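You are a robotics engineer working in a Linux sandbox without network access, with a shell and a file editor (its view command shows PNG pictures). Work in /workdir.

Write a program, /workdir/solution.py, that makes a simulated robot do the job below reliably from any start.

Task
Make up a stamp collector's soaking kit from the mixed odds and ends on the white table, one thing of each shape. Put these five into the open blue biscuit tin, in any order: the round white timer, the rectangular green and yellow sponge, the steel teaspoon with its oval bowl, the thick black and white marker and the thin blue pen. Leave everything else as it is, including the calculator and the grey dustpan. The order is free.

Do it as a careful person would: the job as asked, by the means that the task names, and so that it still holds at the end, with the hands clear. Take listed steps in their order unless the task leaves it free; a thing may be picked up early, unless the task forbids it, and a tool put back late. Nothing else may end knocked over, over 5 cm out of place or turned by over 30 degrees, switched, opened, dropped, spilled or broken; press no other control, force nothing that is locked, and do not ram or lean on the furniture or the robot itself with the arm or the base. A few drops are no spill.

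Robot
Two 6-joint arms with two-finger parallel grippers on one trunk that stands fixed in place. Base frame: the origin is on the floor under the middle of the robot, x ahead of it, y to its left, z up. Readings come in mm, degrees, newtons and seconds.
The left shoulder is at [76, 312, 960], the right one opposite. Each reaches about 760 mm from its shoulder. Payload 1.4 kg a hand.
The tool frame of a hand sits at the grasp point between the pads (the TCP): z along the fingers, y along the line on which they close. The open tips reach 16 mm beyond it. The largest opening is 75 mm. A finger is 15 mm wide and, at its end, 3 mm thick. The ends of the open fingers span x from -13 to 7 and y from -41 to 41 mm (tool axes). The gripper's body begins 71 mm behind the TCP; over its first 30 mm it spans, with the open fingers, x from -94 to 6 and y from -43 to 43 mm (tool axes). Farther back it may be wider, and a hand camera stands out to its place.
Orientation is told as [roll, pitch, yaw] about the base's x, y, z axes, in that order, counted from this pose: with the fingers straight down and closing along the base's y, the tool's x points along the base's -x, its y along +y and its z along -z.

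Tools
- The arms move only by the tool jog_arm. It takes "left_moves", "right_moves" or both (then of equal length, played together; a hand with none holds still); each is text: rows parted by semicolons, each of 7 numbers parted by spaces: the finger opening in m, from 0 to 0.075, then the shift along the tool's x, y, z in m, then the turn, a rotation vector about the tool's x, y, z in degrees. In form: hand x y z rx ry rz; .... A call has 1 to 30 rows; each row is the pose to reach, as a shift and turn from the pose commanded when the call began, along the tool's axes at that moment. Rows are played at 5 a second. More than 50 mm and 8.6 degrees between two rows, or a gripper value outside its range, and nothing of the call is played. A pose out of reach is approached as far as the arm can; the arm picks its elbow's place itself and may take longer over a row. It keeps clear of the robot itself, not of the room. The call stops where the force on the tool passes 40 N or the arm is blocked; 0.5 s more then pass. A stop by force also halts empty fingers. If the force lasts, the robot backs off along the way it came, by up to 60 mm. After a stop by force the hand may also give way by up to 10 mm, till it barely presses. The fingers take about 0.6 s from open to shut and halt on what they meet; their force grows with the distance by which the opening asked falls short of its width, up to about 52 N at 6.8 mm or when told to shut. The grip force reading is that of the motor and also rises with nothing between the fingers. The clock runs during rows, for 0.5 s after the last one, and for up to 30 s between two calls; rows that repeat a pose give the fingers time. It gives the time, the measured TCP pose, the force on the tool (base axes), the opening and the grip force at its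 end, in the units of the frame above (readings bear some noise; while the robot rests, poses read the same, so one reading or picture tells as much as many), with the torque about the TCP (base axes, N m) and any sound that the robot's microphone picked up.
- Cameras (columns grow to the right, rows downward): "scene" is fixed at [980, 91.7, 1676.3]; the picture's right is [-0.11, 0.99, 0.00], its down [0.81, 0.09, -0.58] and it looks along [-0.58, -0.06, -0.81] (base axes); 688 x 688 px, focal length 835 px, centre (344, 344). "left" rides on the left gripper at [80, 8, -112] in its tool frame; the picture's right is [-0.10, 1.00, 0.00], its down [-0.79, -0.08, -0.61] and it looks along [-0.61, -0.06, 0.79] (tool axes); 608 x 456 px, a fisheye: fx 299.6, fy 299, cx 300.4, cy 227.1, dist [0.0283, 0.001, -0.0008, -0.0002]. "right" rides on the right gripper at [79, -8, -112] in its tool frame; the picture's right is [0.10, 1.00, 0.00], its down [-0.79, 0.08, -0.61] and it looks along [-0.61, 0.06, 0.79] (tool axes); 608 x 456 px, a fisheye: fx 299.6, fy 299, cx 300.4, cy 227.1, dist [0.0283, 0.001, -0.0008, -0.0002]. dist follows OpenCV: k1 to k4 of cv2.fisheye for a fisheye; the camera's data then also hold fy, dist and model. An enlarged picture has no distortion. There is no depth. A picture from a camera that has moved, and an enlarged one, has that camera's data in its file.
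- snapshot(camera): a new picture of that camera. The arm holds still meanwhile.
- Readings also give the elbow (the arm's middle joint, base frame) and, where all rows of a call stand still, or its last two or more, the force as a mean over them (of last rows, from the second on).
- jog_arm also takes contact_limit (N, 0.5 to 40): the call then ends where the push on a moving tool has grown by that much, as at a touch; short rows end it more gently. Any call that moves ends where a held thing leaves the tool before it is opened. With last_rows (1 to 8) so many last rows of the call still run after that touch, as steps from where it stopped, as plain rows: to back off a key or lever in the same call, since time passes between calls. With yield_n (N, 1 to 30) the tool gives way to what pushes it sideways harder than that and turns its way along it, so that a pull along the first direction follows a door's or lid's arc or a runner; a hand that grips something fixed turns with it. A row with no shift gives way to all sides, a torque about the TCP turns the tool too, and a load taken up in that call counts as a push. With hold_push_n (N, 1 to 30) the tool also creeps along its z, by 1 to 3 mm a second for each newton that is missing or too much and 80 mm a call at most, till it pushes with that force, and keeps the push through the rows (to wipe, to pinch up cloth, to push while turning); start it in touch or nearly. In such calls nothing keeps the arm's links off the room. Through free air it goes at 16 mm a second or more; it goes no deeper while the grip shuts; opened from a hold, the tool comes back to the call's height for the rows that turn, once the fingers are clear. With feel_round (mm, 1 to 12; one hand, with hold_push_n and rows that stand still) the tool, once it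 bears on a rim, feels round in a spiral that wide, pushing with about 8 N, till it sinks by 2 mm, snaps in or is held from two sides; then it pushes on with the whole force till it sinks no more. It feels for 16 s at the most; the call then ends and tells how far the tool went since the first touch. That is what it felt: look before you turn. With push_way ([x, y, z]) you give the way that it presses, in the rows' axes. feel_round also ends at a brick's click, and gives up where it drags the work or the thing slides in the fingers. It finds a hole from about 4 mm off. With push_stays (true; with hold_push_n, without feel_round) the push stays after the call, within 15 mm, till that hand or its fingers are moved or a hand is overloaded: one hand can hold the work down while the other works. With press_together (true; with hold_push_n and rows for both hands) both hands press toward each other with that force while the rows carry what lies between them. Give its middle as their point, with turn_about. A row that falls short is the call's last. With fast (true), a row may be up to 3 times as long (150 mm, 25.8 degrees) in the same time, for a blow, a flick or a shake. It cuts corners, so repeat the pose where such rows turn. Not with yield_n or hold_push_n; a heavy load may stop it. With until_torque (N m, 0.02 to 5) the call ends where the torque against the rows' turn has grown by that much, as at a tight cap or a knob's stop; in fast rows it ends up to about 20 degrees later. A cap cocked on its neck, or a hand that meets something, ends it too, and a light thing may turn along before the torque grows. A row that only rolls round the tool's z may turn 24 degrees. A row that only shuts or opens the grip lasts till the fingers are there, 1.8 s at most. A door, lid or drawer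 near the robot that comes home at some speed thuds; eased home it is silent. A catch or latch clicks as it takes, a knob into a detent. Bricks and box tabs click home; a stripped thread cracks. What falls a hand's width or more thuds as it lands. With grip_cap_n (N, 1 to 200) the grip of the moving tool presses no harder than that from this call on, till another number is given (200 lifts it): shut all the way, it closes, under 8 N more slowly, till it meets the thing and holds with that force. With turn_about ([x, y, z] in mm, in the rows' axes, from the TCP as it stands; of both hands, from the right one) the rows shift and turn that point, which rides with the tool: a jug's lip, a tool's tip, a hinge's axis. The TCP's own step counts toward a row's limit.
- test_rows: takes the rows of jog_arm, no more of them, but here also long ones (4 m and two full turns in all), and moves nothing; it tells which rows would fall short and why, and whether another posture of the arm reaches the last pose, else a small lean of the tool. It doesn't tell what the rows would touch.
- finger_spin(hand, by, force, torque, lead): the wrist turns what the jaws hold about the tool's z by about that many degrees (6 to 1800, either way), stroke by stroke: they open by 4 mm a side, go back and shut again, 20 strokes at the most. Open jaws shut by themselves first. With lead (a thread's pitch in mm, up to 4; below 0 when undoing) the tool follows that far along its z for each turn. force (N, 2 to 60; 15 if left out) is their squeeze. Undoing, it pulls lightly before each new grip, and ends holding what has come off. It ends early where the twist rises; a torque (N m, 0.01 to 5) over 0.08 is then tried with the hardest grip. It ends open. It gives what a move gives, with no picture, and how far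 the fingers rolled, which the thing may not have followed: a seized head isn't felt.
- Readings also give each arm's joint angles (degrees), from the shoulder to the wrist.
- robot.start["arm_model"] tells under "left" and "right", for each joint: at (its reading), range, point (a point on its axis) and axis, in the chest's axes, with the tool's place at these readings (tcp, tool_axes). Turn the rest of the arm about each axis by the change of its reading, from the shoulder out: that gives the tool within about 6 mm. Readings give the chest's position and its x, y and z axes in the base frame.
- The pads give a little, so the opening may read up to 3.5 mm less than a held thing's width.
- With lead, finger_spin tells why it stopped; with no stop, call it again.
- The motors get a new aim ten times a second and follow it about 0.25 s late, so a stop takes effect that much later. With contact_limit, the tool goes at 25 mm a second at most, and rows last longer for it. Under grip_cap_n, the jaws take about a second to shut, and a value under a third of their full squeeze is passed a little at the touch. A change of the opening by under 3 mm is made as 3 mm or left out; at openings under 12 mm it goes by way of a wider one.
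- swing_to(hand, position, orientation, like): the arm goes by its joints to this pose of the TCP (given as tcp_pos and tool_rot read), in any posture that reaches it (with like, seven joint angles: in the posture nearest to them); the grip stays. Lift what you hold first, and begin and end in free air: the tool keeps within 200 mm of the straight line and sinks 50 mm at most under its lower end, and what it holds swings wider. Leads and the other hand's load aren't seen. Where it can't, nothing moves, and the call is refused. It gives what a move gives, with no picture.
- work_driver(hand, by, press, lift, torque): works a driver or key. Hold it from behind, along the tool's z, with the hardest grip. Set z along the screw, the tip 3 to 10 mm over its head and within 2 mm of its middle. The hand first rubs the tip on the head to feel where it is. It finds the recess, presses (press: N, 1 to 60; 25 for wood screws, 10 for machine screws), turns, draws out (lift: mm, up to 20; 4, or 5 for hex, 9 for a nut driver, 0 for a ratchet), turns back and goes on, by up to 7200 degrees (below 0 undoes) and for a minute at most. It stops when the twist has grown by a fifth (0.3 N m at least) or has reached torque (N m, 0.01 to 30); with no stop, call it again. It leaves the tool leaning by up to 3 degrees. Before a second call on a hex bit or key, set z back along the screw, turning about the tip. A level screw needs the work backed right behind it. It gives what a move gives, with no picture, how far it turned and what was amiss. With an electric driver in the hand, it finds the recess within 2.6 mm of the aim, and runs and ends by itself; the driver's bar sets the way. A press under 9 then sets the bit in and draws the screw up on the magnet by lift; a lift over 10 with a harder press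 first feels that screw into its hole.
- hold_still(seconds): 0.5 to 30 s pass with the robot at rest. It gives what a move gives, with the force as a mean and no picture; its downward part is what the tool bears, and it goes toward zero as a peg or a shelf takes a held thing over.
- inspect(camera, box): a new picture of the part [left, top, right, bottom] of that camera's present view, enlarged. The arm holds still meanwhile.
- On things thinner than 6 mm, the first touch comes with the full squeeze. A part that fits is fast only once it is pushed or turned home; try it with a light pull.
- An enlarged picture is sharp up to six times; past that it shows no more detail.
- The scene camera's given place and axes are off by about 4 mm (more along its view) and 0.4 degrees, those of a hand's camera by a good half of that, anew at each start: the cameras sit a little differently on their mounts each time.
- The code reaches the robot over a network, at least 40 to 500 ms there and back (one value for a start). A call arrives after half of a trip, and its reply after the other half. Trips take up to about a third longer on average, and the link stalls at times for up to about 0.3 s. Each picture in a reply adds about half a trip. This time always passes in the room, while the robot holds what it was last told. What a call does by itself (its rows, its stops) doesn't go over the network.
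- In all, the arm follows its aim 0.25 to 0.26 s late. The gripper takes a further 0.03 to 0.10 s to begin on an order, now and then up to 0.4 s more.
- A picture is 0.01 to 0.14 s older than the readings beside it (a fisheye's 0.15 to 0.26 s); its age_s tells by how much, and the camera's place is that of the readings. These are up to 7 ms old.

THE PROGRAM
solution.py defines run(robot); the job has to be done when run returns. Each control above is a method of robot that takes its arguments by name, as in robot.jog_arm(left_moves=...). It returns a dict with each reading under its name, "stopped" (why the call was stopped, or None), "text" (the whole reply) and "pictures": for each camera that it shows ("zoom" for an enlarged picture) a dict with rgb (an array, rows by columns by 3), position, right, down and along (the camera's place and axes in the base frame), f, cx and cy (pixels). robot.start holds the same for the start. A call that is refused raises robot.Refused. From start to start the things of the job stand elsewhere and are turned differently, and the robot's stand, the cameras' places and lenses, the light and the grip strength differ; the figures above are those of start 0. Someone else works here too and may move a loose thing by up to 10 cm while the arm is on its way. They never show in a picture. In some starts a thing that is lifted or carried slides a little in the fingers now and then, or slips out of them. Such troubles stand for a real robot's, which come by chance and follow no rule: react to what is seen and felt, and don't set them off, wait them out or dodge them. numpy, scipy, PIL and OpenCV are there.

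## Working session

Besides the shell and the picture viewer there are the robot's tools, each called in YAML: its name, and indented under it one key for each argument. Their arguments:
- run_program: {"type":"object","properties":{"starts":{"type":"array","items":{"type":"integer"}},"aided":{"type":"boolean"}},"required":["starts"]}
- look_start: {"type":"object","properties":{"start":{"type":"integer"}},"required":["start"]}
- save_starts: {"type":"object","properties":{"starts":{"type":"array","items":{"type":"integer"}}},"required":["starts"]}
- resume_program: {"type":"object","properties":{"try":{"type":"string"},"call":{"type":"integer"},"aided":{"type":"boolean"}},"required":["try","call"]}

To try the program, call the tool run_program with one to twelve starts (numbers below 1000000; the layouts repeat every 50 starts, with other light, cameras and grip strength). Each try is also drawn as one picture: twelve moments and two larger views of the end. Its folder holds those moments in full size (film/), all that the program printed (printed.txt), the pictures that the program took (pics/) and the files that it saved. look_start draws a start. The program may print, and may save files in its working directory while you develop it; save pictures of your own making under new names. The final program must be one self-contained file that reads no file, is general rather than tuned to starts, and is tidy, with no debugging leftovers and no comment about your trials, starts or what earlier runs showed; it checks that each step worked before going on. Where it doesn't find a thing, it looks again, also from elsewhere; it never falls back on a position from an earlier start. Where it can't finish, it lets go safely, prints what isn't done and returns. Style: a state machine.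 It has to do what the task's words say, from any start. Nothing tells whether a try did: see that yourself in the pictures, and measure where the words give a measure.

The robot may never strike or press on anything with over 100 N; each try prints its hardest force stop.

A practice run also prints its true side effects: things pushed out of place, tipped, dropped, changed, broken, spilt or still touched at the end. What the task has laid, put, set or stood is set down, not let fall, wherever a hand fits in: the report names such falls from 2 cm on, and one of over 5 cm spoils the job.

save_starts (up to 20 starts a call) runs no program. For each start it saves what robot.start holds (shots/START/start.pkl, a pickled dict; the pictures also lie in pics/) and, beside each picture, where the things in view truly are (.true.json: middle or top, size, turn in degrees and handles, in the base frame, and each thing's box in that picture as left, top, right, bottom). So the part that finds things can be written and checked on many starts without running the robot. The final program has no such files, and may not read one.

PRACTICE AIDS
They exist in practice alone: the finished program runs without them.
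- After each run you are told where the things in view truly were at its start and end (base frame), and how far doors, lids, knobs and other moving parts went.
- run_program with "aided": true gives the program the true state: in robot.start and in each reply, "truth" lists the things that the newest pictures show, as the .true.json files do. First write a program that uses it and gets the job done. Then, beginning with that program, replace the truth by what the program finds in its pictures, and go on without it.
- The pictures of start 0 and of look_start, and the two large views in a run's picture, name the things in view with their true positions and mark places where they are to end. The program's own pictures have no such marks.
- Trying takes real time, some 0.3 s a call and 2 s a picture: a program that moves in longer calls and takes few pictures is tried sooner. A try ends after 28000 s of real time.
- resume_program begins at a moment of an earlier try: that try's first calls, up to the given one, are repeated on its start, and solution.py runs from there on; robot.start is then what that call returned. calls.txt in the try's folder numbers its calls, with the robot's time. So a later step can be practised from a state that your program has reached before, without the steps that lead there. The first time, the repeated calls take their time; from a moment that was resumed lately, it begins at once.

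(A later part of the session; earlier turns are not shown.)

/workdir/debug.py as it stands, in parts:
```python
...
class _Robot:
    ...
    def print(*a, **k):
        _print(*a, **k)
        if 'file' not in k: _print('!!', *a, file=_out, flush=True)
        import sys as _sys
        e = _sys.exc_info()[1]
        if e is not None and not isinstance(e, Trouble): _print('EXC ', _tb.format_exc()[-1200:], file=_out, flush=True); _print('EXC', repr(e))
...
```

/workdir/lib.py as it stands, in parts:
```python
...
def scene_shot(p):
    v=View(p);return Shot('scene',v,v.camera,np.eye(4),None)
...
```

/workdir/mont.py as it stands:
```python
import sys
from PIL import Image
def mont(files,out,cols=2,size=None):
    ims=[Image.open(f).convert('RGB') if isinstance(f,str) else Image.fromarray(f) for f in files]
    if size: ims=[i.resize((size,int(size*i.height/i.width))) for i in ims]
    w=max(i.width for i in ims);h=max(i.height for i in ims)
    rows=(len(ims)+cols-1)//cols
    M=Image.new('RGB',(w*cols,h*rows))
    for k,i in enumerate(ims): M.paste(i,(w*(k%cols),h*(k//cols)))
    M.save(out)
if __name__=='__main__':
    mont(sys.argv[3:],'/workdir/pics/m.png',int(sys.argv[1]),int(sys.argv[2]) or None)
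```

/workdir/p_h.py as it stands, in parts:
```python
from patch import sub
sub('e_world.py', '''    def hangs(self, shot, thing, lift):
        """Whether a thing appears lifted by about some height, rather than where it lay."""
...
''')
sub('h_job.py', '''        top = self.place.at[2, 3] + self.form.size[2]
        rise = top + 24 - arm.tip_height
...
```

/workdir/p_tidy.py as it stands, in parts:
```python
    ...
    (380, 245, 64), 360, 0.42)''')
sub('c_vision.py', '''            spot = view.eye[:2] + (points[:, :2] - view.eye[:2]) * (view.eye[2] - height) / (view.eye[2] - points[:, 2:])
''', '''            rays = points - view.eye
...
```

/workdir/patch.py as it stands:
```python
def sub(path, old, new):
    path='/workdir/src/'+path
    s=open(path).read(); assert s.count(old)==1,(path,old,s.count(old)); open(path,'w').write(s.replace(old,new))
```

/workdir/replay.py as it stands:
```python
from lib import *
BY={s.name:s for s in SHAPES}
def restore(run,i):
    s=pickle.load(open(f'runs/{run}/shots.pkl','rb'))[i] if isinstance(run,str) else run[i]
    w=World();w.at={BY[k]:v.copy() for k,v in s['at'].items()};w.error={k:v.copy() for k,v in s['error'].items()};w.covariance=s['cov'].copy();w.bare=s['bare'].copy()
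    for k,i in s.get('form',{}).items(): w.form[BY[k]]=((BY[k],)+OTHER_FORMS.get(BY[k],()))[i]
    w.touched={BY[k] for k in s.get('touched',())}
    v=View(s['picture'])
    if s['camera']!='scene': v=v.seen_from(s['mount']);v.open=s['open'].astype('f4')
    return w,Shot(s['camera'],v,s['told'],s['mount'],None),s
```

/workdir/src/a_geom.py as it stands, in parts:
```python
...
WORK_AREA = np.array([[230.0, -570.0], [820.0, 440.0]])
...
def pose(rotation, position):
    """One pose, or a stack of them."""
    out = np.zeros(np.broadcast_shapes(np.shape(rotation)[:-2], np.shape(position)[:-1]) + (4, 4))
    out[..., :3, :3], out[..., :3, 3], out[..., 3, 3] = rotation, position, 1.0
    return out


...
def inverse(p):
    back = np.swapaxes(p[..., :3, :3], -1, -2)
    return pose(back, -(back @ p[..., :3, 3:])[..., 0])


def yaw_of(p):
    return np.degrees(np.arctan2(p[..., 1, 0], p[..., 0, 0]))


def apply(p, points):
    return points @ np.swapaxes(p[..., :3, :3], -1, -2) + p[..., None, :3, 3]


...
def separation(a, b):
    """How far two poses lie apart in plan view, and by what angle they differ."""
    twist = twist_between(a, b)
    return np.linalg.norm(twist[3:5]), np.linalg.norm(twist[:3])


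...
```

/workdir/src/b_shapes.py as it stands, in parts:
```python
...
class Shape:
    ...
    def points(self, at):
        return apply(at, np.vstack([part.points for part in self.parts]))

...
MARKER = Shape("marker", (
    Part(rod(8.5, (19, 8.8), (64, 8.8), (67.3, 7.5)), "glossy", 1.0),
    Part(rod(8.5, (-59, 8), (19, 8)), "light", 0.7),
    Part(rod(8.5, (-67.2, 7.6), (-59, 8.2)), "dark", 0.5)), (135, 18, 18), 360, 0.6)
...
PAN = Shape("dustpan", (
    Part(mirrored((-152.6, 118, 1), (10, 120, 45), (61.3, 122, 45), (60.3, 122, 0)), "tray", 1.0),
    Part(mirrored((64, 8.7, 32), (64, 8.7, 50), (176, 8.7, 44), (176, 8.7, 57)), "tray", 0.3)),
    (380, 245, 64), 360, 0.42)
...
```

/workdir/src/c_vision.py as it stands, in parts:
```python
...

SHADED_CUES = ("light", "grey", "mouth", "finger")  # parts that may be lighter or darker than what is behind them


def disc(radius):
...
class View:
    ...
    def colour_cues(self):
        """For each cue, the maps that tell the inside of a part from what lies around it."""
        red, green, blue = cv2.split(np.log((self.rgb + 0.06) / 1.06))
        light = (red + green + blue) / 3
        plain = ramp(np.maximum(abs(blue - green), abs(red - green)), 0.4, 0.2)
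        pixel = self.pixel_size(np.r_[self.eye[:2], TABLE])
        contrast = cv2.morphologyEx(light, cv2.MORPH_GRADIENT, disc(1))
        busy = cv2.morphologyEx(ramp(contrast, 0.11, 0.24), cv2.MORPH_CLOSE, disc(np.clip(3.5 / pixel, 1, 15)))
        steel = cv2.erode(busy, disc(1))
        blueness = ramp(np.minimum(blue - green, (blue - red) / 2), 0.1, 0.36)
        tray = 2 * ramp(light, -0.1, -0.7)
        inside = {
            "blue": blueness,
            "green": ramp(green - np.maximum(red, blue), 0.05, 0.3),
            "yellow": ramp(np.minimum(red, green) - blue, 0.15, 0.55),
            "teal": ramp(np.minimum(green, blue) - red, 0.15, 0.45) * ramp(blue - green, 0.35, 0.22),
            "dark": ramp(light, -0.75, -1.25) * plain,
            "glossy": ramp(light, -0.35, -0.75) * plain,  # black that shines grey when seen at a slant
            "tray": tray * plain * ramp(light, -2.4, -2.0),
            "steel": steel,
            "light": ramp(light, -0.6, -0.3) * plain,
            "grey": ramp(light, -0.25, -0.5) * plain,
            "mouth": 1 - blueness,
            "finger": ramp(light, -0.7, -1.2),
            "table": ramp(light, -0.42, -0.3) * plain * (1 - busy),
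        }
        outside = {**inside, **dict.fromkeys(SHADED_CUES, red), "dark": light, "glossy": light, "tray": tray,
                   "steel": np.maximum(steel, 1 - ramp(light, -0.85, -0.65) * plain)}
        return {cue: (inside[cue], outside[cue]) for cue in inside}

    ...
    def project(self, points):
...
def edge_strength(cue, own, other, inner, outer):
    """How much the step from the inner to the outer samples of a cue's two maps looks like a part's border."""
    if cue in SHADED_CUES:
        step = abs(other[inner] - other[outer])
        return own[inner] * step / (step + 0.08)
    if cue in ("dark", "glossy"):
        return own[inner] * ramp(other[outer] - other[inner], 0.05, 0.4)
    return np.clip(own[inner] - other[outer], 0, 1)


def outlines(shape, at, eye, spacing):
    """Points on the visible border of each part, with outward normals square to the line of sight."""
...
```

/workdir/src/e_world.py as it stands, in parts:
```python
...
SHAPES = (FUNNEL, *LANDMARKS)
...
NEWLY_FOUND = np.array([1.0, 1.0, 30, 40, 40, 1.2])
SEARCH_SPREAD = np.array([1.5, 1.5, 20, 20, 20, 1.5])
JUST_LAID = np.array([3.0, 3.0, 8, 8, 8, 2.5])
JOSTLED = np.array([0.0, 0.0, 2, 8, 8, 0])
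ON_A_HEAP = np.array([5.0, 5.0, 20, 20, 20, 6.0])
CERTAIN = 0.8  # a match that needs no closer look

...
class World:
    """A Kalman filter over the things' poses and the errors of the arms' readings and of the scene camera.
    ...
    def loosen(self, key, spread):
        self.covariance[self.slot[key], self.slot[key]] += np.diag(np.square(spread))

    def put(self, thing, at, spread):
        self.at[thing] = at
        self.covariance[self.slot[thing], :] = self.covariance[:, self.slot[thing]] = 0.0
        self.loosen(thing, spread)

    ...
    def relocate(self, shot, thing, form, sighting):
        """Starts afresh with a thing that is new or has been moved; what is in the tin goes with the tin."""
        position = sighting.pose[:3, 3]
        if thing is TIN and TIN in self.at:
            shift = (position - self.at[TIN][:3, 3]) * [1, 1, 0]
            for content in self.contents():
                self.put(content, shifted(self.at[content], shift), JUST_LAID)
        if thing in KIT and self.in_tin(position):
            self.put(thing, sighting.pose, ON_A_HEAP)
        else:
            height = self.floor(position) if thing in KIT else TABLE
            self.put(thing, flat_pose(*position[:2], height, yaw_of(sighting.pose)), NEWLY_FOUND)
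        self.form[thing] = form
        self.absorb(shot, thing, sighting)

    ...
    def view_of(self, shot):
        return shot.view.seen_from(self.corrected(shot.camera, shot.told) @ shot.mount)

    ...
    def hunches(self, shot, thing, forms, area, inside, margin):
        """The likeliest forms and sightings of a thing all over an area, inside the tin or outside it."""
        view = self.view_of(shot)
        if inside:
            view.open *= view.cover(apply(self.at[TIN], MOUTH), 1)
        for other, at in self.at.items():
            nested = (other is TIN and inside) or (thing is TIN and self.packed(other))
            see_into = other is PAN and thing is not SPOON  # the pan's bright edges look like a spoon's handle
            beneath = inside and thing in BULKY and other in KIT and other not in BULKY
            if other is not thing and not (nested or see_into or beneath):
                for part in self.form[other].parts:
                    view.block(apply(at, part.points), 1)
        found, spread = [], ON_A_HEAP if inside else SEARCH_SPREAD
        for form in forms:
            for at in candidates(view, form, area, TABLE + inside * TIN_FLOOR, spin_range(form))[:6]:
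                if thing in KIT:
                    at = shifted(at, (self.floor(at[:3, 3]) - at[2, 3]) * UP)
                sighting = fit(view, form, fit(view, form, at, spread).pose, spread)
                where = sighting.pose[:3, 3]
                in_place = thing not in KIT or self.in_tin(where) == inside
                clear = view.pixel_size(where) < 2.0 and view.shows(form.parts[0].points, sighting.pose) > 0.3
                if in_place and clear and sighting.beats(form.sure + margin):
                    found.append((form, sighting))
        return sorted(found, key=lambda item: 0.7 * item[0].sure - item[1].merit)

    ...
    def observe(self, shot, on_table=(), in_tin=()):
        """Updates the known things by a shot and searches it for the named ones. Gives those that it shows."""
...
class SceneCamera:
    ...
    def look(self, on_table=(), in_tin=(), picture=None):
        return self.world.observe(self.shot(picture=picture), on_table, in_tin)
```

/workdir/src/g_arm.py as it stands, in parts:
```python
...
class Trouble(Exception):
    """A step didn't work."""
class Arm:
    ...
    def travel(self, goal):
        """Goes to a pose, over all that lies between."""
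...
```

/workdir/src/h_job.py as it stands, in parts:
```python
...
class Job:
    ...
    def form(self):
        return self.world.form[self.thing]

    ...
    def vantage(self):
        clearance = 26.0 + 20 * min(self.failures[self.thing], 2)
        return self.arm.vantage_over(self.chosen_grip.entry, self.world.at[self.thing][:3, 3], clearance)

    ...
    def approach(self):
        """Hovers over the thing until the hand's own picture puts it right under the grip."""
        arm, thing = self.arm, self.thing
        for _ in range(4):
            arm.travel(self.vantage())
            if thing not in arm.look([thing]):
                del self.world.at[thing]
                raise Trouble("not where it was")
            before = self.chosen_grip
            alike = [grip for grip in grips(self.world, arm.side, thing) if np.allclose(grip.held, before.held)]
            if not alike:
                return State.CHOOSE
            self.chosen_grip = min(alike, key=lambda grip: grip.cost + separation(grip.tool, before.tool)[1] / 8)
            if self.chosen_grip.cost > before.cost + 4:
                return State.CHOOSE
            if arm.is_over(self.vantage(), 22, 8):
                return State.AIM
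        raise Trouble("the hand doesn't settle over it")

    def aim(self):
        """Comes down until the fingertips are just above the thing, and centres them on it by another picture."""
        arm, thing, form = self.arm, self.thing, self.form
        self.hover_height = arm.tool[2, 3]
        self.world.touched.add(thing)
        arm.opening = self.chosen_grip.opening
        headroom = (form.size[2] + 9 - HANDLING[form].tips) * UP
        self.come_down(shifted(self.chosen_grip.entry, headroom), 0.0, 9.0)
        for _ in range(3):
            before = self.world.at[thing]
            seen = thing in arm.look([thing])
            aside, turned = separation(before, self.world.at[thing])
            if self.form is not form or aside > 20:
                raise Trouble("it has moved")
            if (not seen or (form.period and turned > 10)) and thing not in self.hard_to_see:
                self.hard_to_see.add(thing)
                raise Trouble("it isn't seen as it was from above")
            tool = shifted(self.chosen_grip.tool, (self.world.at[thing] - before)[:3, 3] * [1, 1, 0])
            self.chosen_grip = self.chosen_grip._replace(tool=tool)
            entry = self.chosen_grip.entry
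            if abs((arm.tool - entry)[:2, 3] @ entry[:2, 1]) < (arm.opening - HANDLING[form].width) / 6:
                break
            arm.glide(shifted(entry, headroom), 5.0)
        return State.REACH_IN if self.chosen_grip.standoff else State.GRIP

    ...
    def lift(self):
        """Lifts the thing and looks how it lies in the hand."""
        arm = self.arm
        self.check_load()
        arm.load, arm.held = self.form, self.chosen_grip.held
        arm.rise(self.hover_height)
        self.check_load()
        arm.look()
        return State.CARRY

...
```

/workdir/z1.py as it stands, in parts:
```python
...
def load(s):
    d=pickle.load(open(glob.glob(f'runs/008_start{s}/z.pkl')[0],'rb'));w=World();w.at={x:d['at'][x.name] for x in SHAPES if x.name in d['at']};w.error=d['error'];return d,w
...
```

View /workdir/pics/m.png

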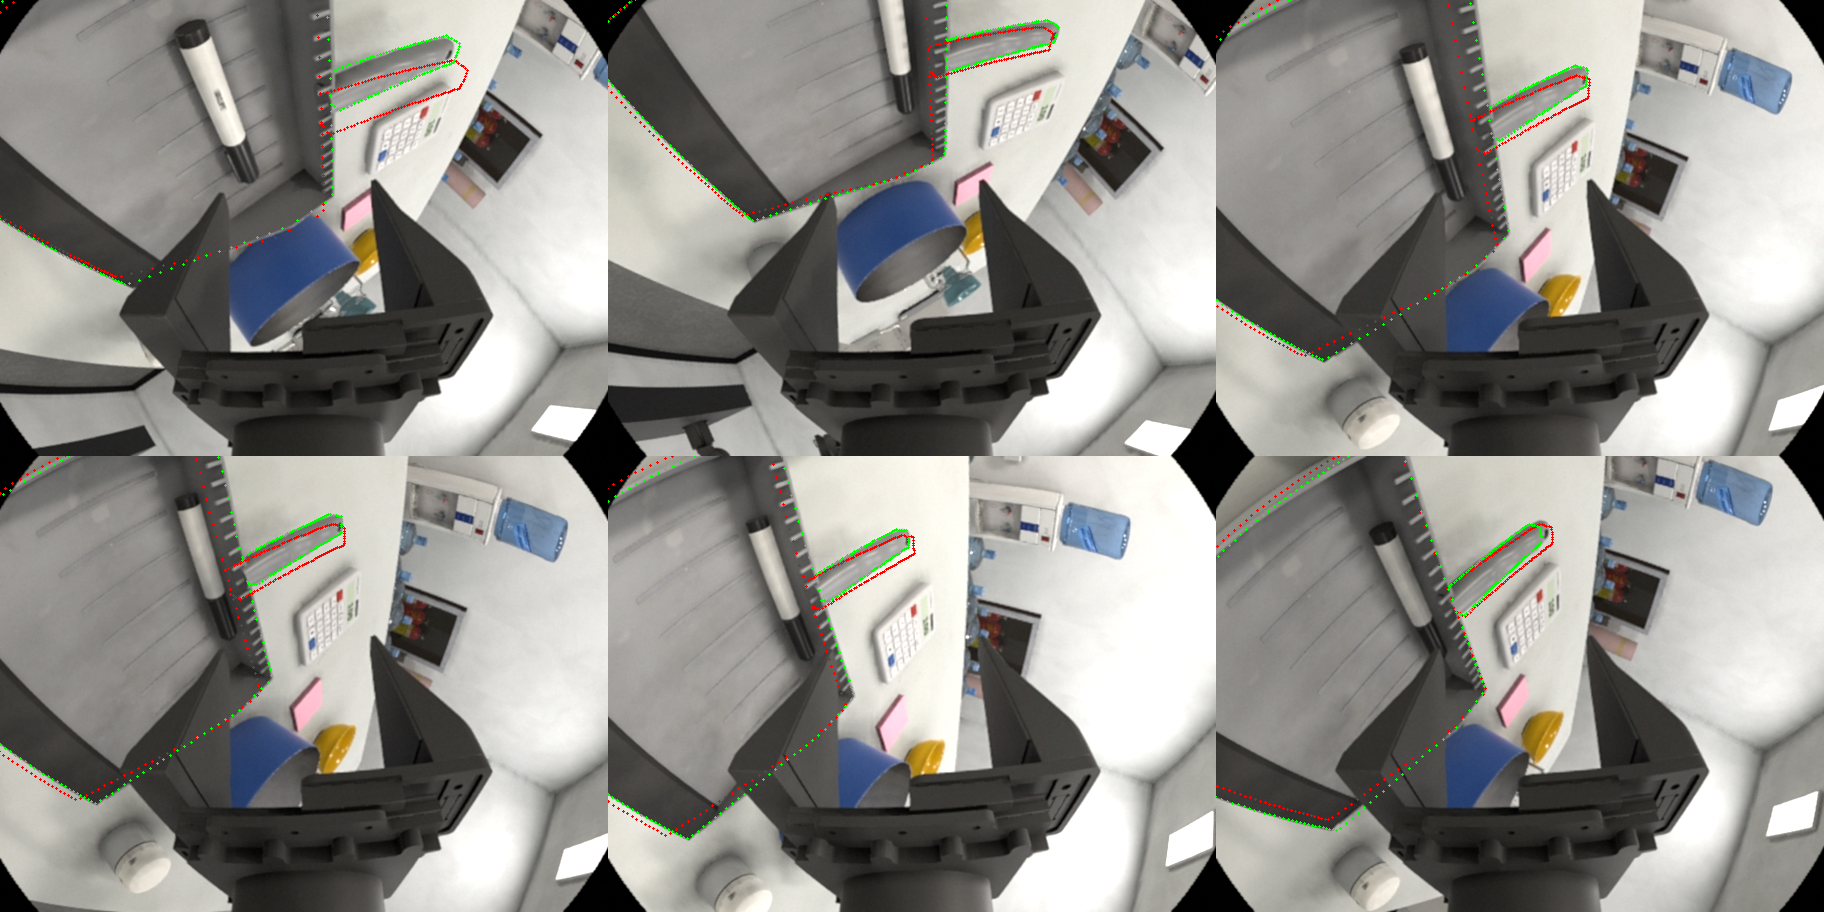

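```bash
cd /workdir && cat > t_pantilt.py <<'EOF'
from replay import *
import re
out=[]
for f in sorted(glob.glob('runs/04[267]*/shots.pkl')+glob.glob('runs/053*/shots.pkl')):
    S=pickle.load(open(f,'rb')); s=S[0]; last=[x for x in S if 'dustpan' in x['at']]
    out.append((f.split('/')[1],s['picture'],last[0]['at']['dustpan'],last[-1]['at']['dustpan']))
pickle.dump(out,open('/tmp/scene_set.pkl','wb'))
for r,_,a,b in out: print(r,a[:3,3],Rotation.from_matrix(a[:3,:3]).as_euler('xyz',degrees=True),'last',b[:3,3],Rotation.from_matrix(b[:3,:3]).as_euler('xyz',degrees=True))
EOF
python3 t_pantilt.py
```

```text
Traceback (most recent call last):
  File "/workdir/t_pantilt.py", line 6, in <module>
    out.append((f.split('/')[1],s['picture'],last[0]['at']['dustpan'],last[-1]['at']['dustpan']))
                                             ~~~~^^^
IndexError: list index out of range
```

```bash
cd /workdir && sed -i "s/^    out.append/    if not last: print('NO PAN',f); continue\n    out.append/" t_pantilt.py && python3 t_pantilt.py
```

```text
NO PAN runs/042_start420/shots.pkl
042_start173 [655.   81.3 749.9] [0.2 0.3 0.1] last [653.7  87.  747. ] [ 0.1 -0.2 -0.2]
042_start205 [644.  116.  750.1] [ 1.6 -0.4  1.8] last [648.5 113.8 748.1] [ 0.1 -0.1  0. ]
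042_start207 [637.7 110.9 749.4] [-0.7 -0.  -0.1] last [644.3 111.4 747.7] [-0.1 -0.2  0.8]
042_start214 [656.  119.3 749.6] [-0.  -1.2 -0. ] last [651.  123.  747.3] [ 0.2 -0.6  0.2]
042_start219 [674.7 104.1 750.1] [ 0.  -0.1  0.8] last [676.4 113.7 748.4] [-0.3 -0.8 -0.6]
042_start259 [667.3 158.  749.8] [-0.2 -0.5 -0.1] last [672.  163.  747.2] [-0.2 -0.4 -0.6]
042_start263 [628.  120.4 749.2] [-0.8 -3.4  0.7] last [632.9 117.6 747.7] [-0.2 -0.9  0.3]
042_start305 [644.4 131.3 750.3] [ 0.   0.1 -0.4] last [654.  121.4 747.7] [-0.2 -0.4 -0.5]
042_start320 [677.4 173.1 750.3] [-0.1 -0.1 -0.4] last [677.2 166.6 747.6] [-0.  -0.2  0. ]
042_start355 [654.7 115.6 749.9] [-0.6  0.3  0.2] last [649.  124.9 747.4] [-0.  -0.2  0.1]
042_start370 [688.  167.8 749.4] [-0.2  0.3  0.1] last [681.8 166.9 747.7] [-0.1 -0.1 -0.1]
046_start133 [644.9 229.2 749.4] [ 0.5 -0.3  0.1] last [636.7 220.5 747.5] [-0.2 -0.1  0.5]
046_start166 [583.7 127.2 749.7] [ 0.1  0.4 -0.6] last [572.4 123.7 747.8] [ 0.2 -0.1  0. ]
046_start201 [652.  133.  749.6] [ 0.2 -1.4  0.1] last [648.9 134.1 748. ] [-0.2 -0.8 -0.1]
046_start257 [652.1 116.4 749.8] [-0.2 -0.6  0. ] last [651.9 117.5 747.7] [ 0.2 -0.7  0.1]
046_start264 [649.3 124.  749.6] [ 0.4 -1.9 -0.9] last [651.6 122.6 747.5] [ 0.1 -0.6 -0.1]
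046_start33 [637.  213.7 749.5] [-0.   0.4  0.3] last [636.7 215.9 747.3] [-0.2 -0.1  0.5]
046_start470 [660.7 176.8 749.3] [-1.4 -5.8  1.7] last [666.1 169.3 748.7] [-3.  -7.5  2.1]
046_start83 [642.2 215.3 749.7] [-0.2 -1.1 -0.5] last [638.6 215.4 747.6] [-0.4 -0.3  0.4]
046_start85 [603.4 178.9 750. ] [ 0.3  0.2 -0.5] last [600.4 176.6 747.4] [ 0.1 -0.3 -0.2]
046_start87 [710.4 158.4 749.7] [-0.3 -0.3  0.5] last [714.5 168.5 747.2] [ 0.2 -0.5  0.8]
046_start88 [664.9 156.8 749.7] [-0.  -1.1  0. ] last [662.6 164.5 747.7] [-0.3 -0.6 -0.3]
046_start89 [575.6 175.  750.2] [ 0.4  0.2 -0.6] last [569.4 167.2 747.8] [-0.2 -0.4 -0.3]
047_start137 [747.9 170.8 750. ] [-0.5  0.3 -0.1] last [717.  170.3 747.1] [-0.2 -0.   0.1]
047_start179 [623.2 118.2 749.8] [ 0.4  0.1 -0.3] last [614.7 117.  747.4] [-0.1 -0.3 -0.4]
047_start187 [718.7 175.7 750. ] [ 0.7  0.5 -0.2] last [715.5 172.2 747.5] [ 0.1 -0.4  0.5]
047_start217 [604.6 170.  749.9] [ 0.4 -1.1 -0.7] last [600.2 169.3 747.7] [-0.2 -0.7 -0.1]
047_start405 [649.5 124.1 749.8] [-0.  -0.5  0.4] last [647.  123.1 747.8] [-0.2 -0.3  0.2]
047_start520 [665.  171.7 749.3] [-1.4 -4.8  1.9] last [668.5 170.3 748.3] [-0.5 -1.4  0.9]
047_start80 [647.6 170.8 748.6] [-1.  -5.1  0.8] last [653.9 169.8 747.7] [-0.7 -1.2  0.2]
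047_start81 [610.2 115.6 749.4] [-0.1  0.3  0.2] last [605.2 113.6 746.9] [-0.3  0.   0.3]
047_start82 [577.8 163.  749.1] [ 0.7 -4.9 -1.2] last [585.8 167.7 747.9] [-0.3 -1.   0.1]
047_start84 [646.4 162.9 749.8] [-0.5  0.2  0.2] last [644.5 166.7 747.3] [ 0.  -0.4 -0.1]
047_start86 [602.4 211.  750. ] [-0.6  0.1  0.7] last [604.9 216.8 747.7] [-0.3 -0.7  0. ]
047_start87 [710.4 158.4 749.7] [-0.3 -0.3  0.5] last [717.8 163.6 747.9] [ 0.1 -0.2  0.5]
053_start142 [692.4 117.1 749.6] [-0.2 -0.5 -0.5] last [684.9 117.5 747.7] [ 0.2 -0.4 -0.1]
053_start145 [720.3 176.1 750.2] [ 0.  -0.1 -0.2] last [707.7 166.9 747.5] [-0.4 -0.7  0. ]
053_start195 [691.  171.  748.6] [-0.  -6.  -0.1] last [729.6 165.4 747.5] [-0.3 -1.8 -2.2]
053_start237 [717.1 171.9 750.1] [ 0.3  0.1 -0.2] last [710.5 168.4 747.5] [ 0.1 -0.3  1.8]
053_start245 [711.7 166.1 750. ] [-0.3 -0.6  0. ] last [713.8 163.1 748. ] [-0.3 -0.4 -0.4]
053_start287 [705.8 177.3 749. ] [-1.2 -3.4  1.2] last [708.7 174.3 747.5] [-0.5 -0.9  1. ]
053_start92 [696.8 113.4 749.9] [-0.3 -0.1  0.4] last [694.2 115.3 747.5] [-0.1 -0.3  0.1]
053_start95 [714.  163.2 749.9] [-0.6  0.1  0.3] last [711.3 165.6 747.4] [-0.  -0.4 -0.5]
```

```bash
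cd /workdir && cat > t_pan2.py <<'EOF'
from replay import *
from mont import mont
ims=[]
for run in sys.argv[1:]:
    S=pickle.load(open(f'runs/{run}/shots.pkl','rb')); sh=scene_shot(S[0]['picture']); w=World()
    w.search=lambda shot,thing,area,inside,w=w: next((w.relocate(shot,thing,f,g) or True for f,g in w.hunches(shot,thing,(thing,),area,inside,0)),False)
    w.observe(sh,SHAPES[:-2]); v=w.view_of(sh)
    H=w.hunches(sh,PAN,(PAN,),WORK_AREA,False,-.3)
    K=3; im=cv2.resize(sh.view.picture['rgb'],None,fx=K,fy=K,interpolation=cv2.INTER_CUBIC)
    print(run,[('%.2f/%.1f'%(g.match,g.shown),g.pose[:3,3],Rotation.from_matrix(g.pose[:3,:3]).as_euler('xyz',degrees=True)) for _,g in H[:2]])
    g=H[0][1]
    for part,p,n in outlines(PAN,g.pose,v.eye,2.0):
        for u,vv in v.project(p): cv2.circle(im,(int(round((u+.5)*K-.5)),int(round((vv+.5)*K-.5))),1,(255,0,0),-1)
    px=v.project(PAN.points(g.pose)); c=(px.min(0)+px.max(0))/2
    x0,y0=np.clip((c*K-np.array([320,450])).astype(int),0,np.array(im.shape[1::-1])-[640,900]); ims.append(im[y0:y0+900,x0:x0+640].copy())
mont(ims,'pics/m.png',3)
EOF
python3 t_pan2.py 046_start470 047_start520 047_start80 047_start82 053_start195 042_start420
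```

```text
046_start470 [('0.60/1.0', array([689.6, 172.5, 750.1]), array([ 0.2,  0.9, -0.1])), ('0.31/1.0', array([627.2, 166.6, 749.7]), array([ -1.2,   1.5, 179.1]))]
047_start520 [('0.67/1.0', array([674.2, 170. , 749.6]), array([-2.7, -7.3,  2. ])), ('0.26/1.0', array([618.4, 161.2, 750.3]), array([ -2.8,   0.4, 178.3]))]
047_start80 [('0.62/0.9', array([656.7, 165.3, 748.3]), array([-2.2, -7.3,  1. ])), ('0.29/0.9', array([596. , 162.6, 750.4]), array([  0.1,   0.9, 179.9]))]
047_start82 [('0.58/1.0', array([600.3, 160.7, 751. ]), array([-1. ,  1.9,  0.4])), ('0.33/0.7', array([583.7, 107.4, 749.5]), array([ -0.8,   2.5, -84.2]))]
053_start195 [('0.64/0.7', array([701.5, 165.3, 748.6]), array([-0.9, -8.3,  0.2])), ('0.28/1.0', array([352.1, -33.3, 750.1]), array([-2.2, -0.8, -0.8]))]
042_start420 [('0.59/0.9', array([695.9, 164.5, 749.5]), array([ 0. ,  0.6, -0. ])), ('0.33/1.0', array([630.8, 167.5, 750.7]), array([ -1.8,  -0.8, 178.7]))]
```

View /workdir/pics/m.png

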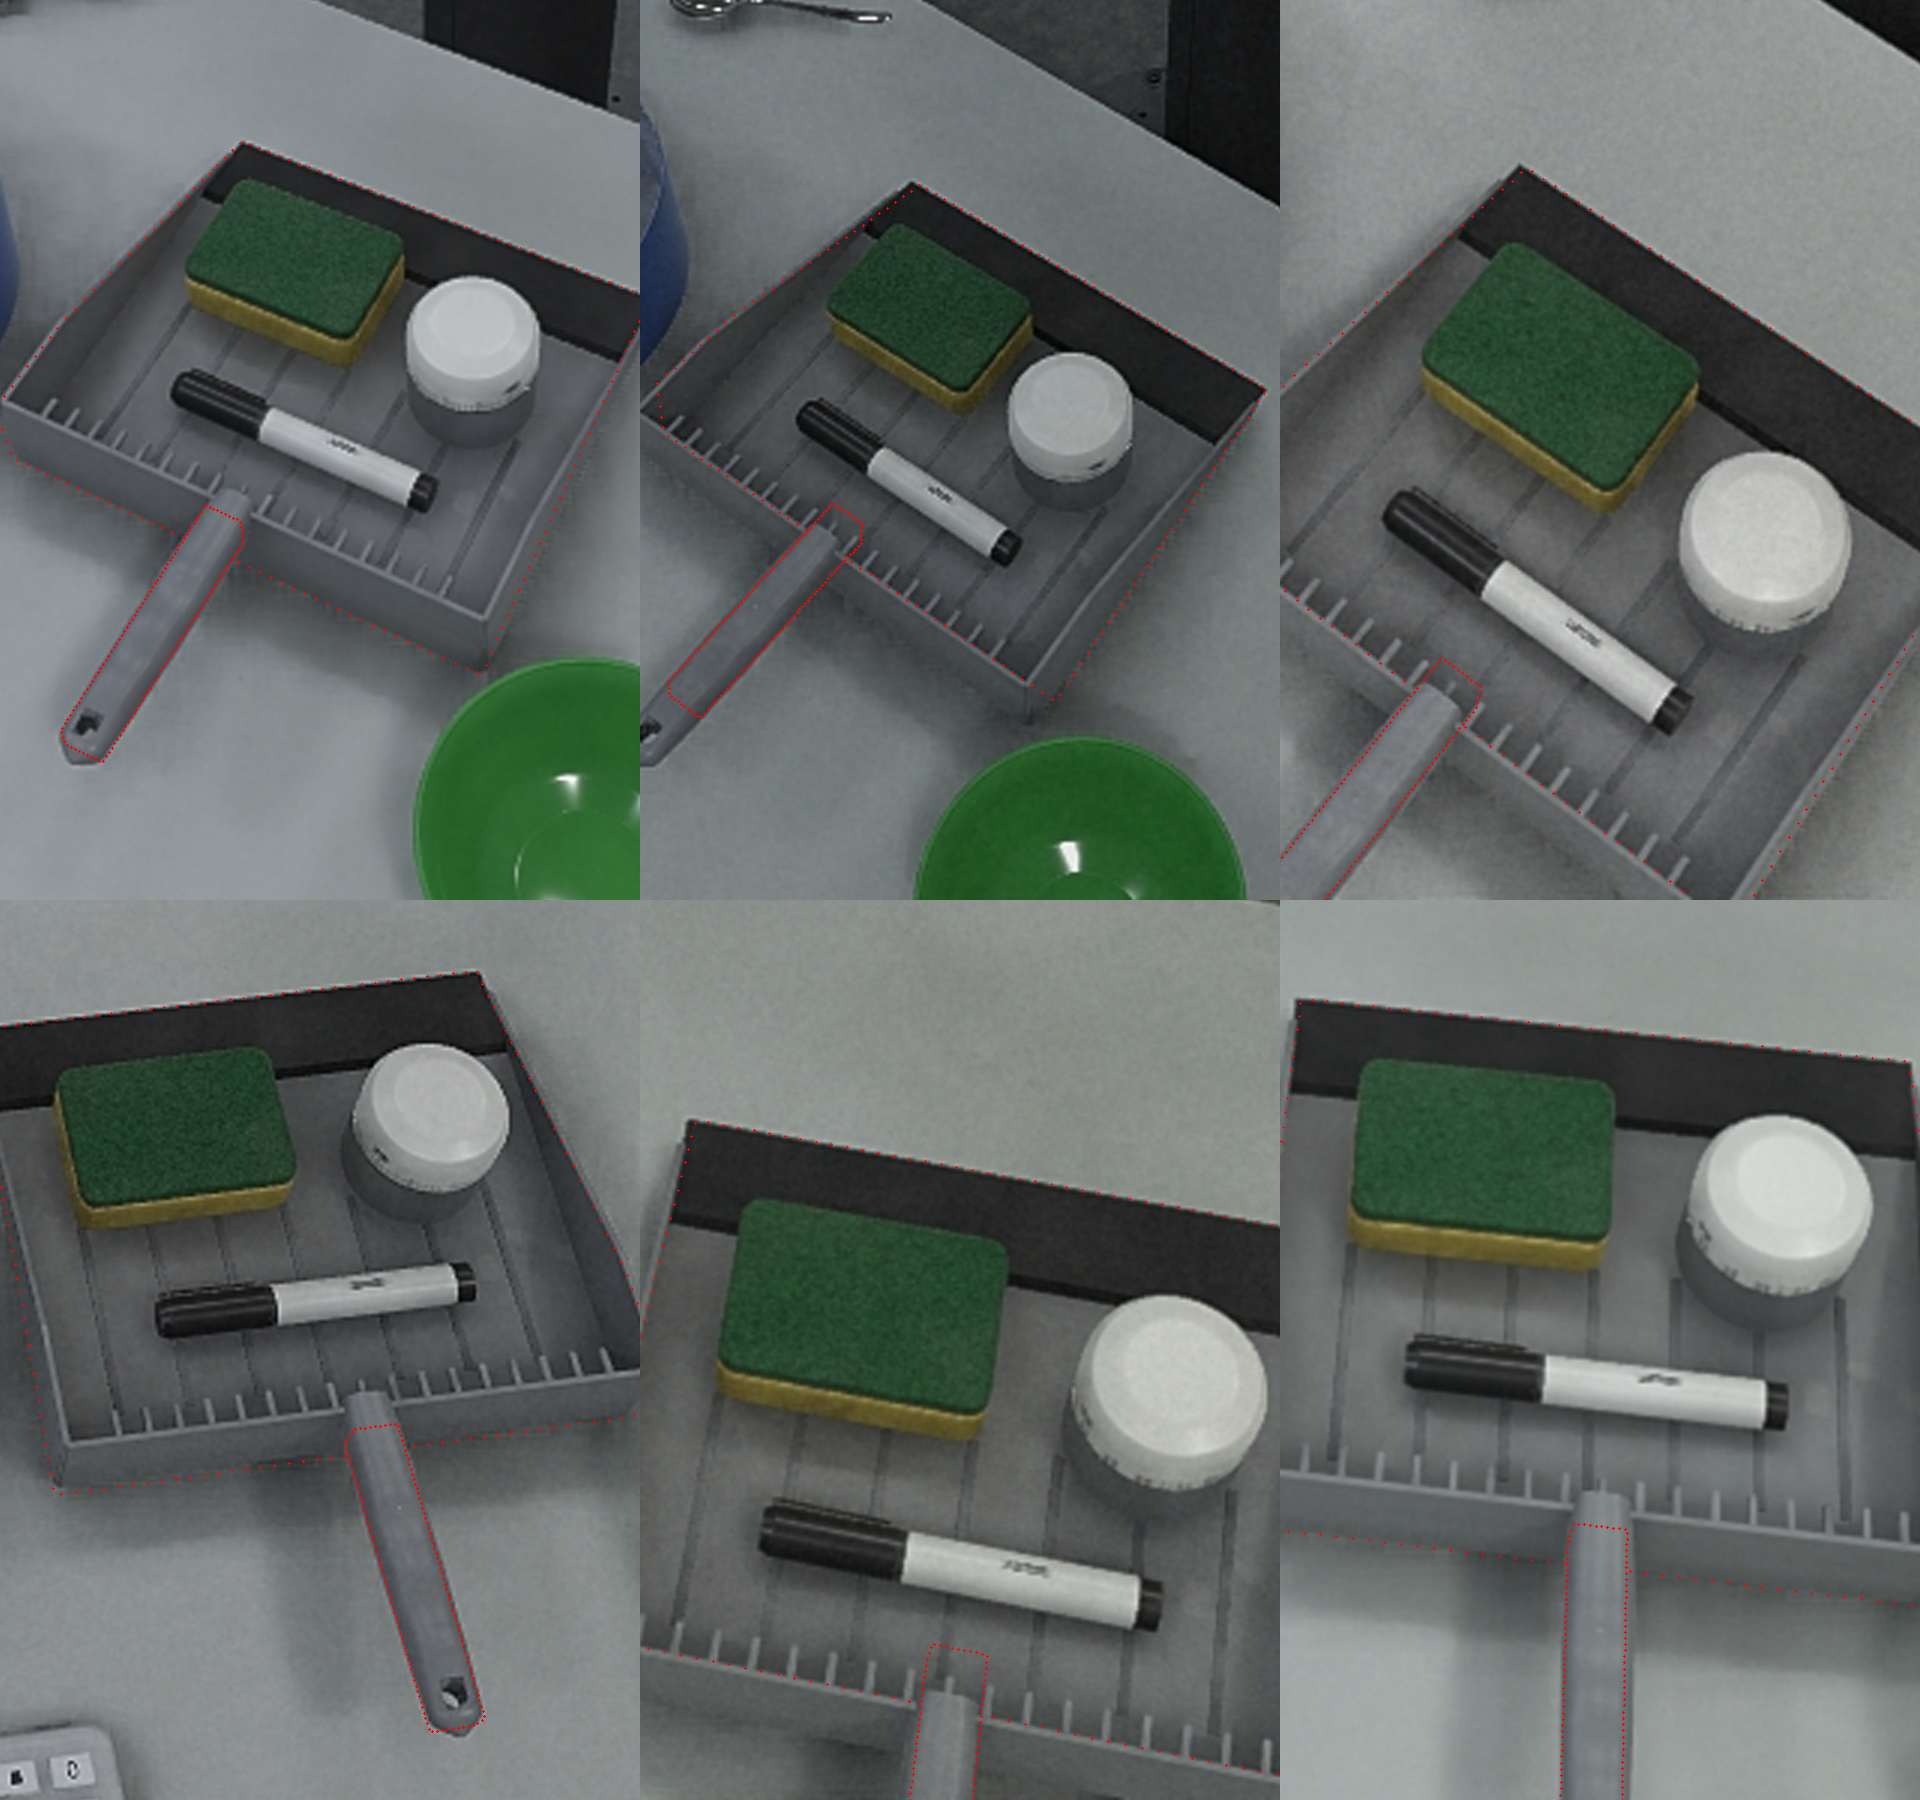

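```bash
cd /workdir && cat > t_pan3.py <<'EOF'
from replay import *
part=int(sys.argv[1])
pics=[(r,p) for r,p,_,_ in pickle.load(open('/tmp/scene_set.pkl','rb'))]+[(f'shot{s}',None) for s in range(50)]
R=[]
for r,p in pics[part::2]:
    if p is None: p=pickle.load(open(f'shots/{r[4:]}/start.pkl','rb'))['pictures']['scene']
    sh=scene_shot(p); w=World(); got={}
    def search(shot,thing,area,inside):
        for f,g in w.hunches(shot,thing,(thing,),area,inside,0):
            w.relocate(shot,thing,f,g); got[thing]=g.match; return True
        return False
    w.search=search
    w.observe(sh,SHAPES[:-1])
    if PAN not in w.at or MARKER not in w.at: print(r,'MISSING',[t.name for t in SHAPES[:-1] if t not in w.at]); continue
    a=w.at[PAN]; d=apply(inverse(a),w.at[MARKER][None,:3,3])[0]
    R.append((r,got[PAN],*Rotation.from_matrix(a[:3,:3]).as_euler('xyz',degrees=True),*d[:2],got[MARKER],*w.error['scene'][:3]))
pickle.dump(R,open(f'/tmp/p3_{part}.pkl','wb'))
EOF
cat > t_pan3.sh <<'EOF'
OMP_NUM_THREADS=1 python3 t_pan3.py 0 & OMP_NUM_THREADS=1 python3 t_pan3.py 1; wait
python3 - <<'PY'
import pickle,numpy as np
np.set_printoptions(suppress=True,precision=2,linewidth=200)
R=sum((pickle.load(open(f'/tmp/p3_{p}.pkl','rb')) for p in (0,1)),[]); A=np.array([r[1:] for r in R])
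print('match rx ry rz dx dy markermatch sceneerr'); print('median',np.median(A,0)); print('sd',A.std(0)); print('min',A.min(0))
for r,a in zip(R,A):
    if abs(a[2])>2 or abs(a[3])>2 or np.hypot(*(a[4:6]-np.median(A,0)[4:6]))>6 or a[0]<.48: print(r[0],a)
PY
EOF
time bash t_pan3.sh
python3 - <<'EOF'
from patch import sub
sub('e_world.py','''CERTAIN = 0.8''','''KEPT_LEVEL = {PAN: np.array([0.15, 0.15, 1, 1, 1, 1])}  # tilted, its outline would also suit its own rim
CERTAIN = 0.8''')
sub('e_world.py','''yaw_of(sighting.pose)), NEWLY_FOUND)''','''yaw_of(sighting.pose)), NEWLY_FOUND * KEPT_LEVEL.get(thing, 1))''')
sub('e_world.py','''ON_A_HEAP if inside else SEARCH_SPREAD
''','''ON_A_HEAP if inside else SEARCH_SPREAD * KEPT_LEVEL.get(thing, 1)
''')
EOF
bash t_pan3.sh
```

```text
match rx ry rz dx dy markermatch sceneerr
median [ 0.65 -0.13 -0.06 -0.05 -2.22  0.55  0.95 -0.17 -0.11 -0.01]
sd [0.08 0.74 1.68 0.62 5.17 2.4  0.04 0.18 0.26 0.02]
min [  0.49  -2.25  -6.19  -1.86 -26.42  -3.31   0.81  -0.62  -0.62  -0.04]
042_start207 [  0.49  -0.65   3.79   1.06 -26.42  -0.1    0.89  -0.17  -0.57  -0.  ]
042_start263 [ 0.66 -1.25 -3.17  1.07  5.61  0.11  0.98  0.19  0.27  0.03]
047_start520 [ 0.67 -1.6  -5.04  1.7  11.03 -2.53  0.96  0.35  0.38  0.03]
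053_start287 [ 0.68 -1.82 -3.77  1.25  7.51 -1.94  0.96  0.07  0.19  0.04]
shot1 [ 0.65 -1.65 -3.67  1.2   7.12 -0.01  0.97  0.25  0.22  0.04]
shot13 [ 0.63  1.86 -5.48 -1.55 11.29  3.19  0.9  -0.27  0.43 -0.04]
shot37 [ 0.65 -1.23 -4.97  0.7   9.24  0.67  0.95  0.17  0.39  0.04]
042_start205 [ 0.62  2.17  0.34  1.66  6.13 12.76  0.96 -0.33 -0.27  0.03]
047_start187 [ 0.6  -1.06 -5.26  1.35 13.02 -1.03  0.97  0.25  0.38  0.03]
047_start80 [ 0.62 -1.28 -5.1   0.83  9.62  0.39  0.93  0.21  0.3   0.04]
053_start195 [ 0.64 -0.49 -6.19  0.17 12.33  0.55  0.93 -0.08  0.36  0.01]
shot0 [ 0.63 -0.51  2.32  0.37 -6.07  0.87  0.9  -0.27 -0.62 -0.01]
shot26 [ 0.68 -2.25 -3.42  1.79  7.8  -1.56  0.94  0.03  0.2   0.03]
shot38 [ 0.61 -1.11 -2.51  1.15  6.43 -2.98  0.97  0.19  0.04  0.01]
shot40 [ 0.6   1.97 -3.72 -1.86  8.08  5.31  0.94 -0.32  0.32 -0.03]
shot44 [ 0.68 -1.16 -1.86  0.62  4.19 -0.26  0.98  0.17 -0.03  0.01]
shot48 [ 0.63 -1.3  -1.81  0.68  3.38 -3.08  0.97  0.22  0.06  0.03]
match rx ry rz dx dy markermatch sceneerr
median [ 0.62 -0.    0.    0.05 -1.5   0.57  0.95 -0.2  -0.21 -0.01]
sd [0.09 0.02 0.02 0.44 3.92 2.1  0.04 0.14 0.2  0.01]
min [  0.47  -0.06  -0.04  -1.13 -31.5   -3.97   0.81  -0.64  -0.58  -0.03]
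042_start207 [  0.47   0.02   0.01  -0.61 -31.5   -2.83   0.89  -0.25  -0.29  -0.01]
042_start205 [ 0.83  0.03 -0.01  0.56  5.12  6.29  0.96 -0.26 -0.18  0.02]
real	3m31.569s
user	6m20.744s
sys	0m0.582s
```

```bash
cd /workdir && python3 t_pan2.py 042_start207 042_start205 053_start195
```

```text
042_start207 [('0.47/0.9', array([677.8, 115.1, 750.3]), array([ 0.1,  0.1, -0.6])), ('0.31/0.9', array([ 345.1, -164.9,  750. ]), array([-0. ,  0. , -2.3]))]
042_start205 [('0.83/0.9', array([643.3, 120. , 751.6]), array([ 0.3, -0.1,  0.5])), ('0.83/0.9', array([643.3, 120.1, 751.5]), array([ 0.3, -0.1,  0.5]))]
053_start195 [('0.63/0.6', array([714.7, 164.9, 748.9]), array([-0.1,  0.1, -0.2])), ('0.25/1.0', array([ 348.7, -105.4,  750. ]), array([-0. , -0. , -2.3]))]
```

View /workdir/pics/m.png

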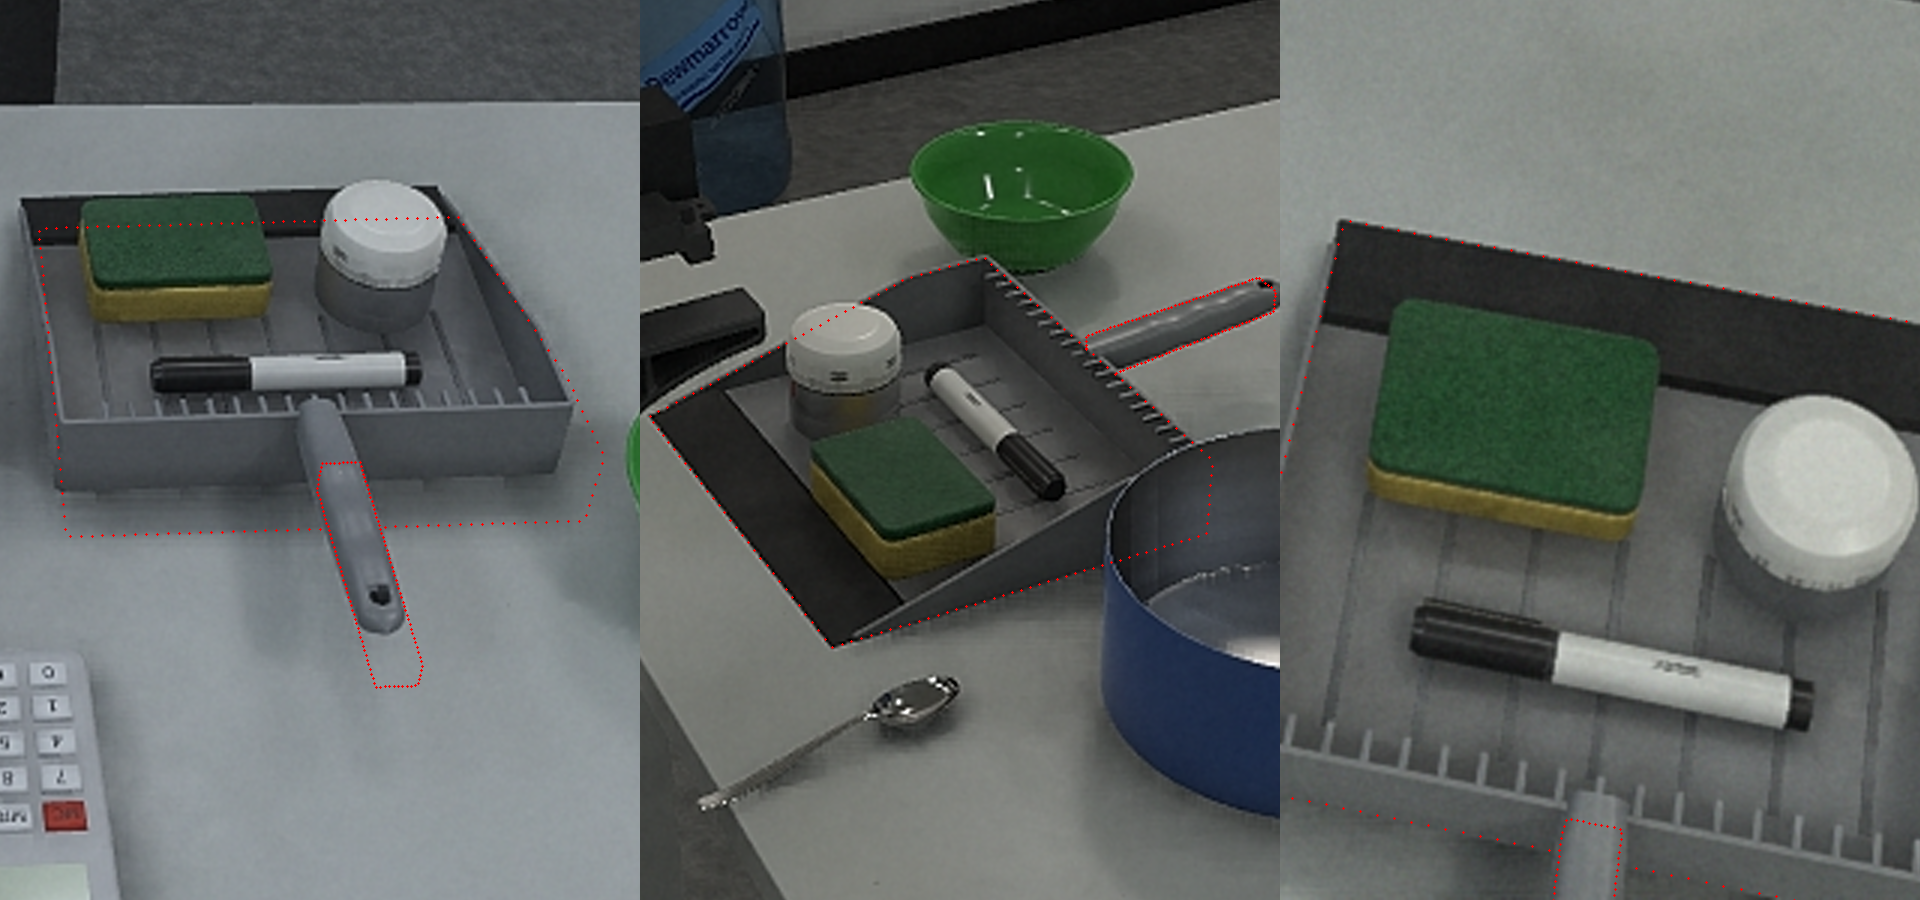

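```bash
cd /workdir && python3 - <<'EOF'
from patch import sub
sub('h_job.py','''        arm, thing = self.arm, self.thing
        for _ in range(4):
            arm.travel(self.vantage())
''','''        arm, thing = self.arm, self.thing
        self.world.loosen(PAN, JOSTLED)  # its walls are in the fingers' way, and are best measured from close by
        for _ in range(4):
            arm.travel(self.vantage())
''')
sub('h_job.py','''        for _ in range(3):
            before = self.world.at[thing]
            seen = thing in arm.look([thing])
            aside, turned = separation(before, self.world.at[thing])
            if self.form is not form or aside > 20:
                raise Trouble("it has moved")
            if (not seen or (form.period and turned > 10)) and thing not in self.hard_to_see:
                self.hard_to_see.add(thing)
                raise Trouble("it isn't seen as it was from above")
''','''        for _ in range(3):
            before = self.world.at[thing]
            seen = thing in arm.look()
            aside, turned = separation(before, self.world.at[thing])
            if aside > 20 or (form.period and turned > 10) or not (seen or thing in self.hard_to_see):
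                self.hard_to_see.add(thing)
                raise Trouble("it isn't seen as it was from above")
''')
EOF
grep -n "hard_to_see" src/h_job.py
```

```text
50:        self.hard_to_see = set()  # the things that the hand's camera has missed or misread from close by
205:            if aside > 20 or (form.period and turned > 10) or not (seen or thing in self.hard_to_see):
206:                self.hard_to_see.add(thing)
```

```bash
cd /workdir && python3 - <<'EOF'
from patch import sub
sub('h_job.py','''        for _ in range(3):
            before = self.world.at[thing]
            seen = thing in arm.look()
            aside, turned = separation(before, self.world.at[thing])
            if aside > 20 or (form.period and turned > 10) or not (seen or thing in self.hard_to_see):
                self.hard_to_see.add(thing)
                raise Trouble("it isn't seen as it was from above")
''','''        sought = {thing} - self.hard_to_see
        for _ in range(3):
            before = self.world.at[thing]
            seen = sought <= arm.look(sought)
            aside, turned = separation(before, self.world.at[thing])
            if not seen or self.form is not form or aside > 20 or (form.period and turned > 10):
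                self.hard_to_see.add(thing)  # it has moved, or this view deceives: the one from above decides
                self.world.form[thing] = form
                self.world.put(thing, before, JUST_LAID)
                raise Trouble("it isn't seen as it was from above")
''')
sub('h_job.py','''        arm.load, arm.held = self.form, self.chosen_grip.held
''','''        self.hard_to_see.discard(self.thing)
        arm.load, arm.held = self.form, self.chosen_grip.held
''')
sub('c_vision.py','''SHADED_CUES = ("light", "grey", "mouth", "finger")  # parts that may be lighter or darker than what is behind them
''','''SHADED_CUES = ("light", "grey", "mouth", "finger")  # parts that may be lighter or darker than what is behind them
BLACK_CUES = ("dark", "glossy")
''')
sub('c_vision.py','''"dark": light, "glossy": light, "tray": tray,''','''**dict.fromkeys(BLACK_CUES, light), "tray": tray,''')
sub('c_vision.py','''    if cue in ("dark", "glossy"):''','''    if cue in BLACK_CUES:''')
EOF
awk 'length>120' src/*.py; sed -n 1,5p test_false.py >/dev/null; (OMP_NUM_THREADS=1 python3 test_false.py $(seq 0 2 48) > /tmp/f0.txt & OMP_NUM_THREADS=1 python3 test_false.py $(seq 1 2 49) > /tmp/f1.txt; wait); sort -n /tmp/f0.txt /tmp/f1.txt | cut -c1-260
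```

```text
            self.put(thing, flat_pose(*position[:2], height, yaw_of(sighting.pose)), NEWLY_FOUND * KEPT_LEVEL.get(thing, 1))
Still running in the background as job /tmp/bash_jobs.1000/ec44a2555216 (pid 15968).
```

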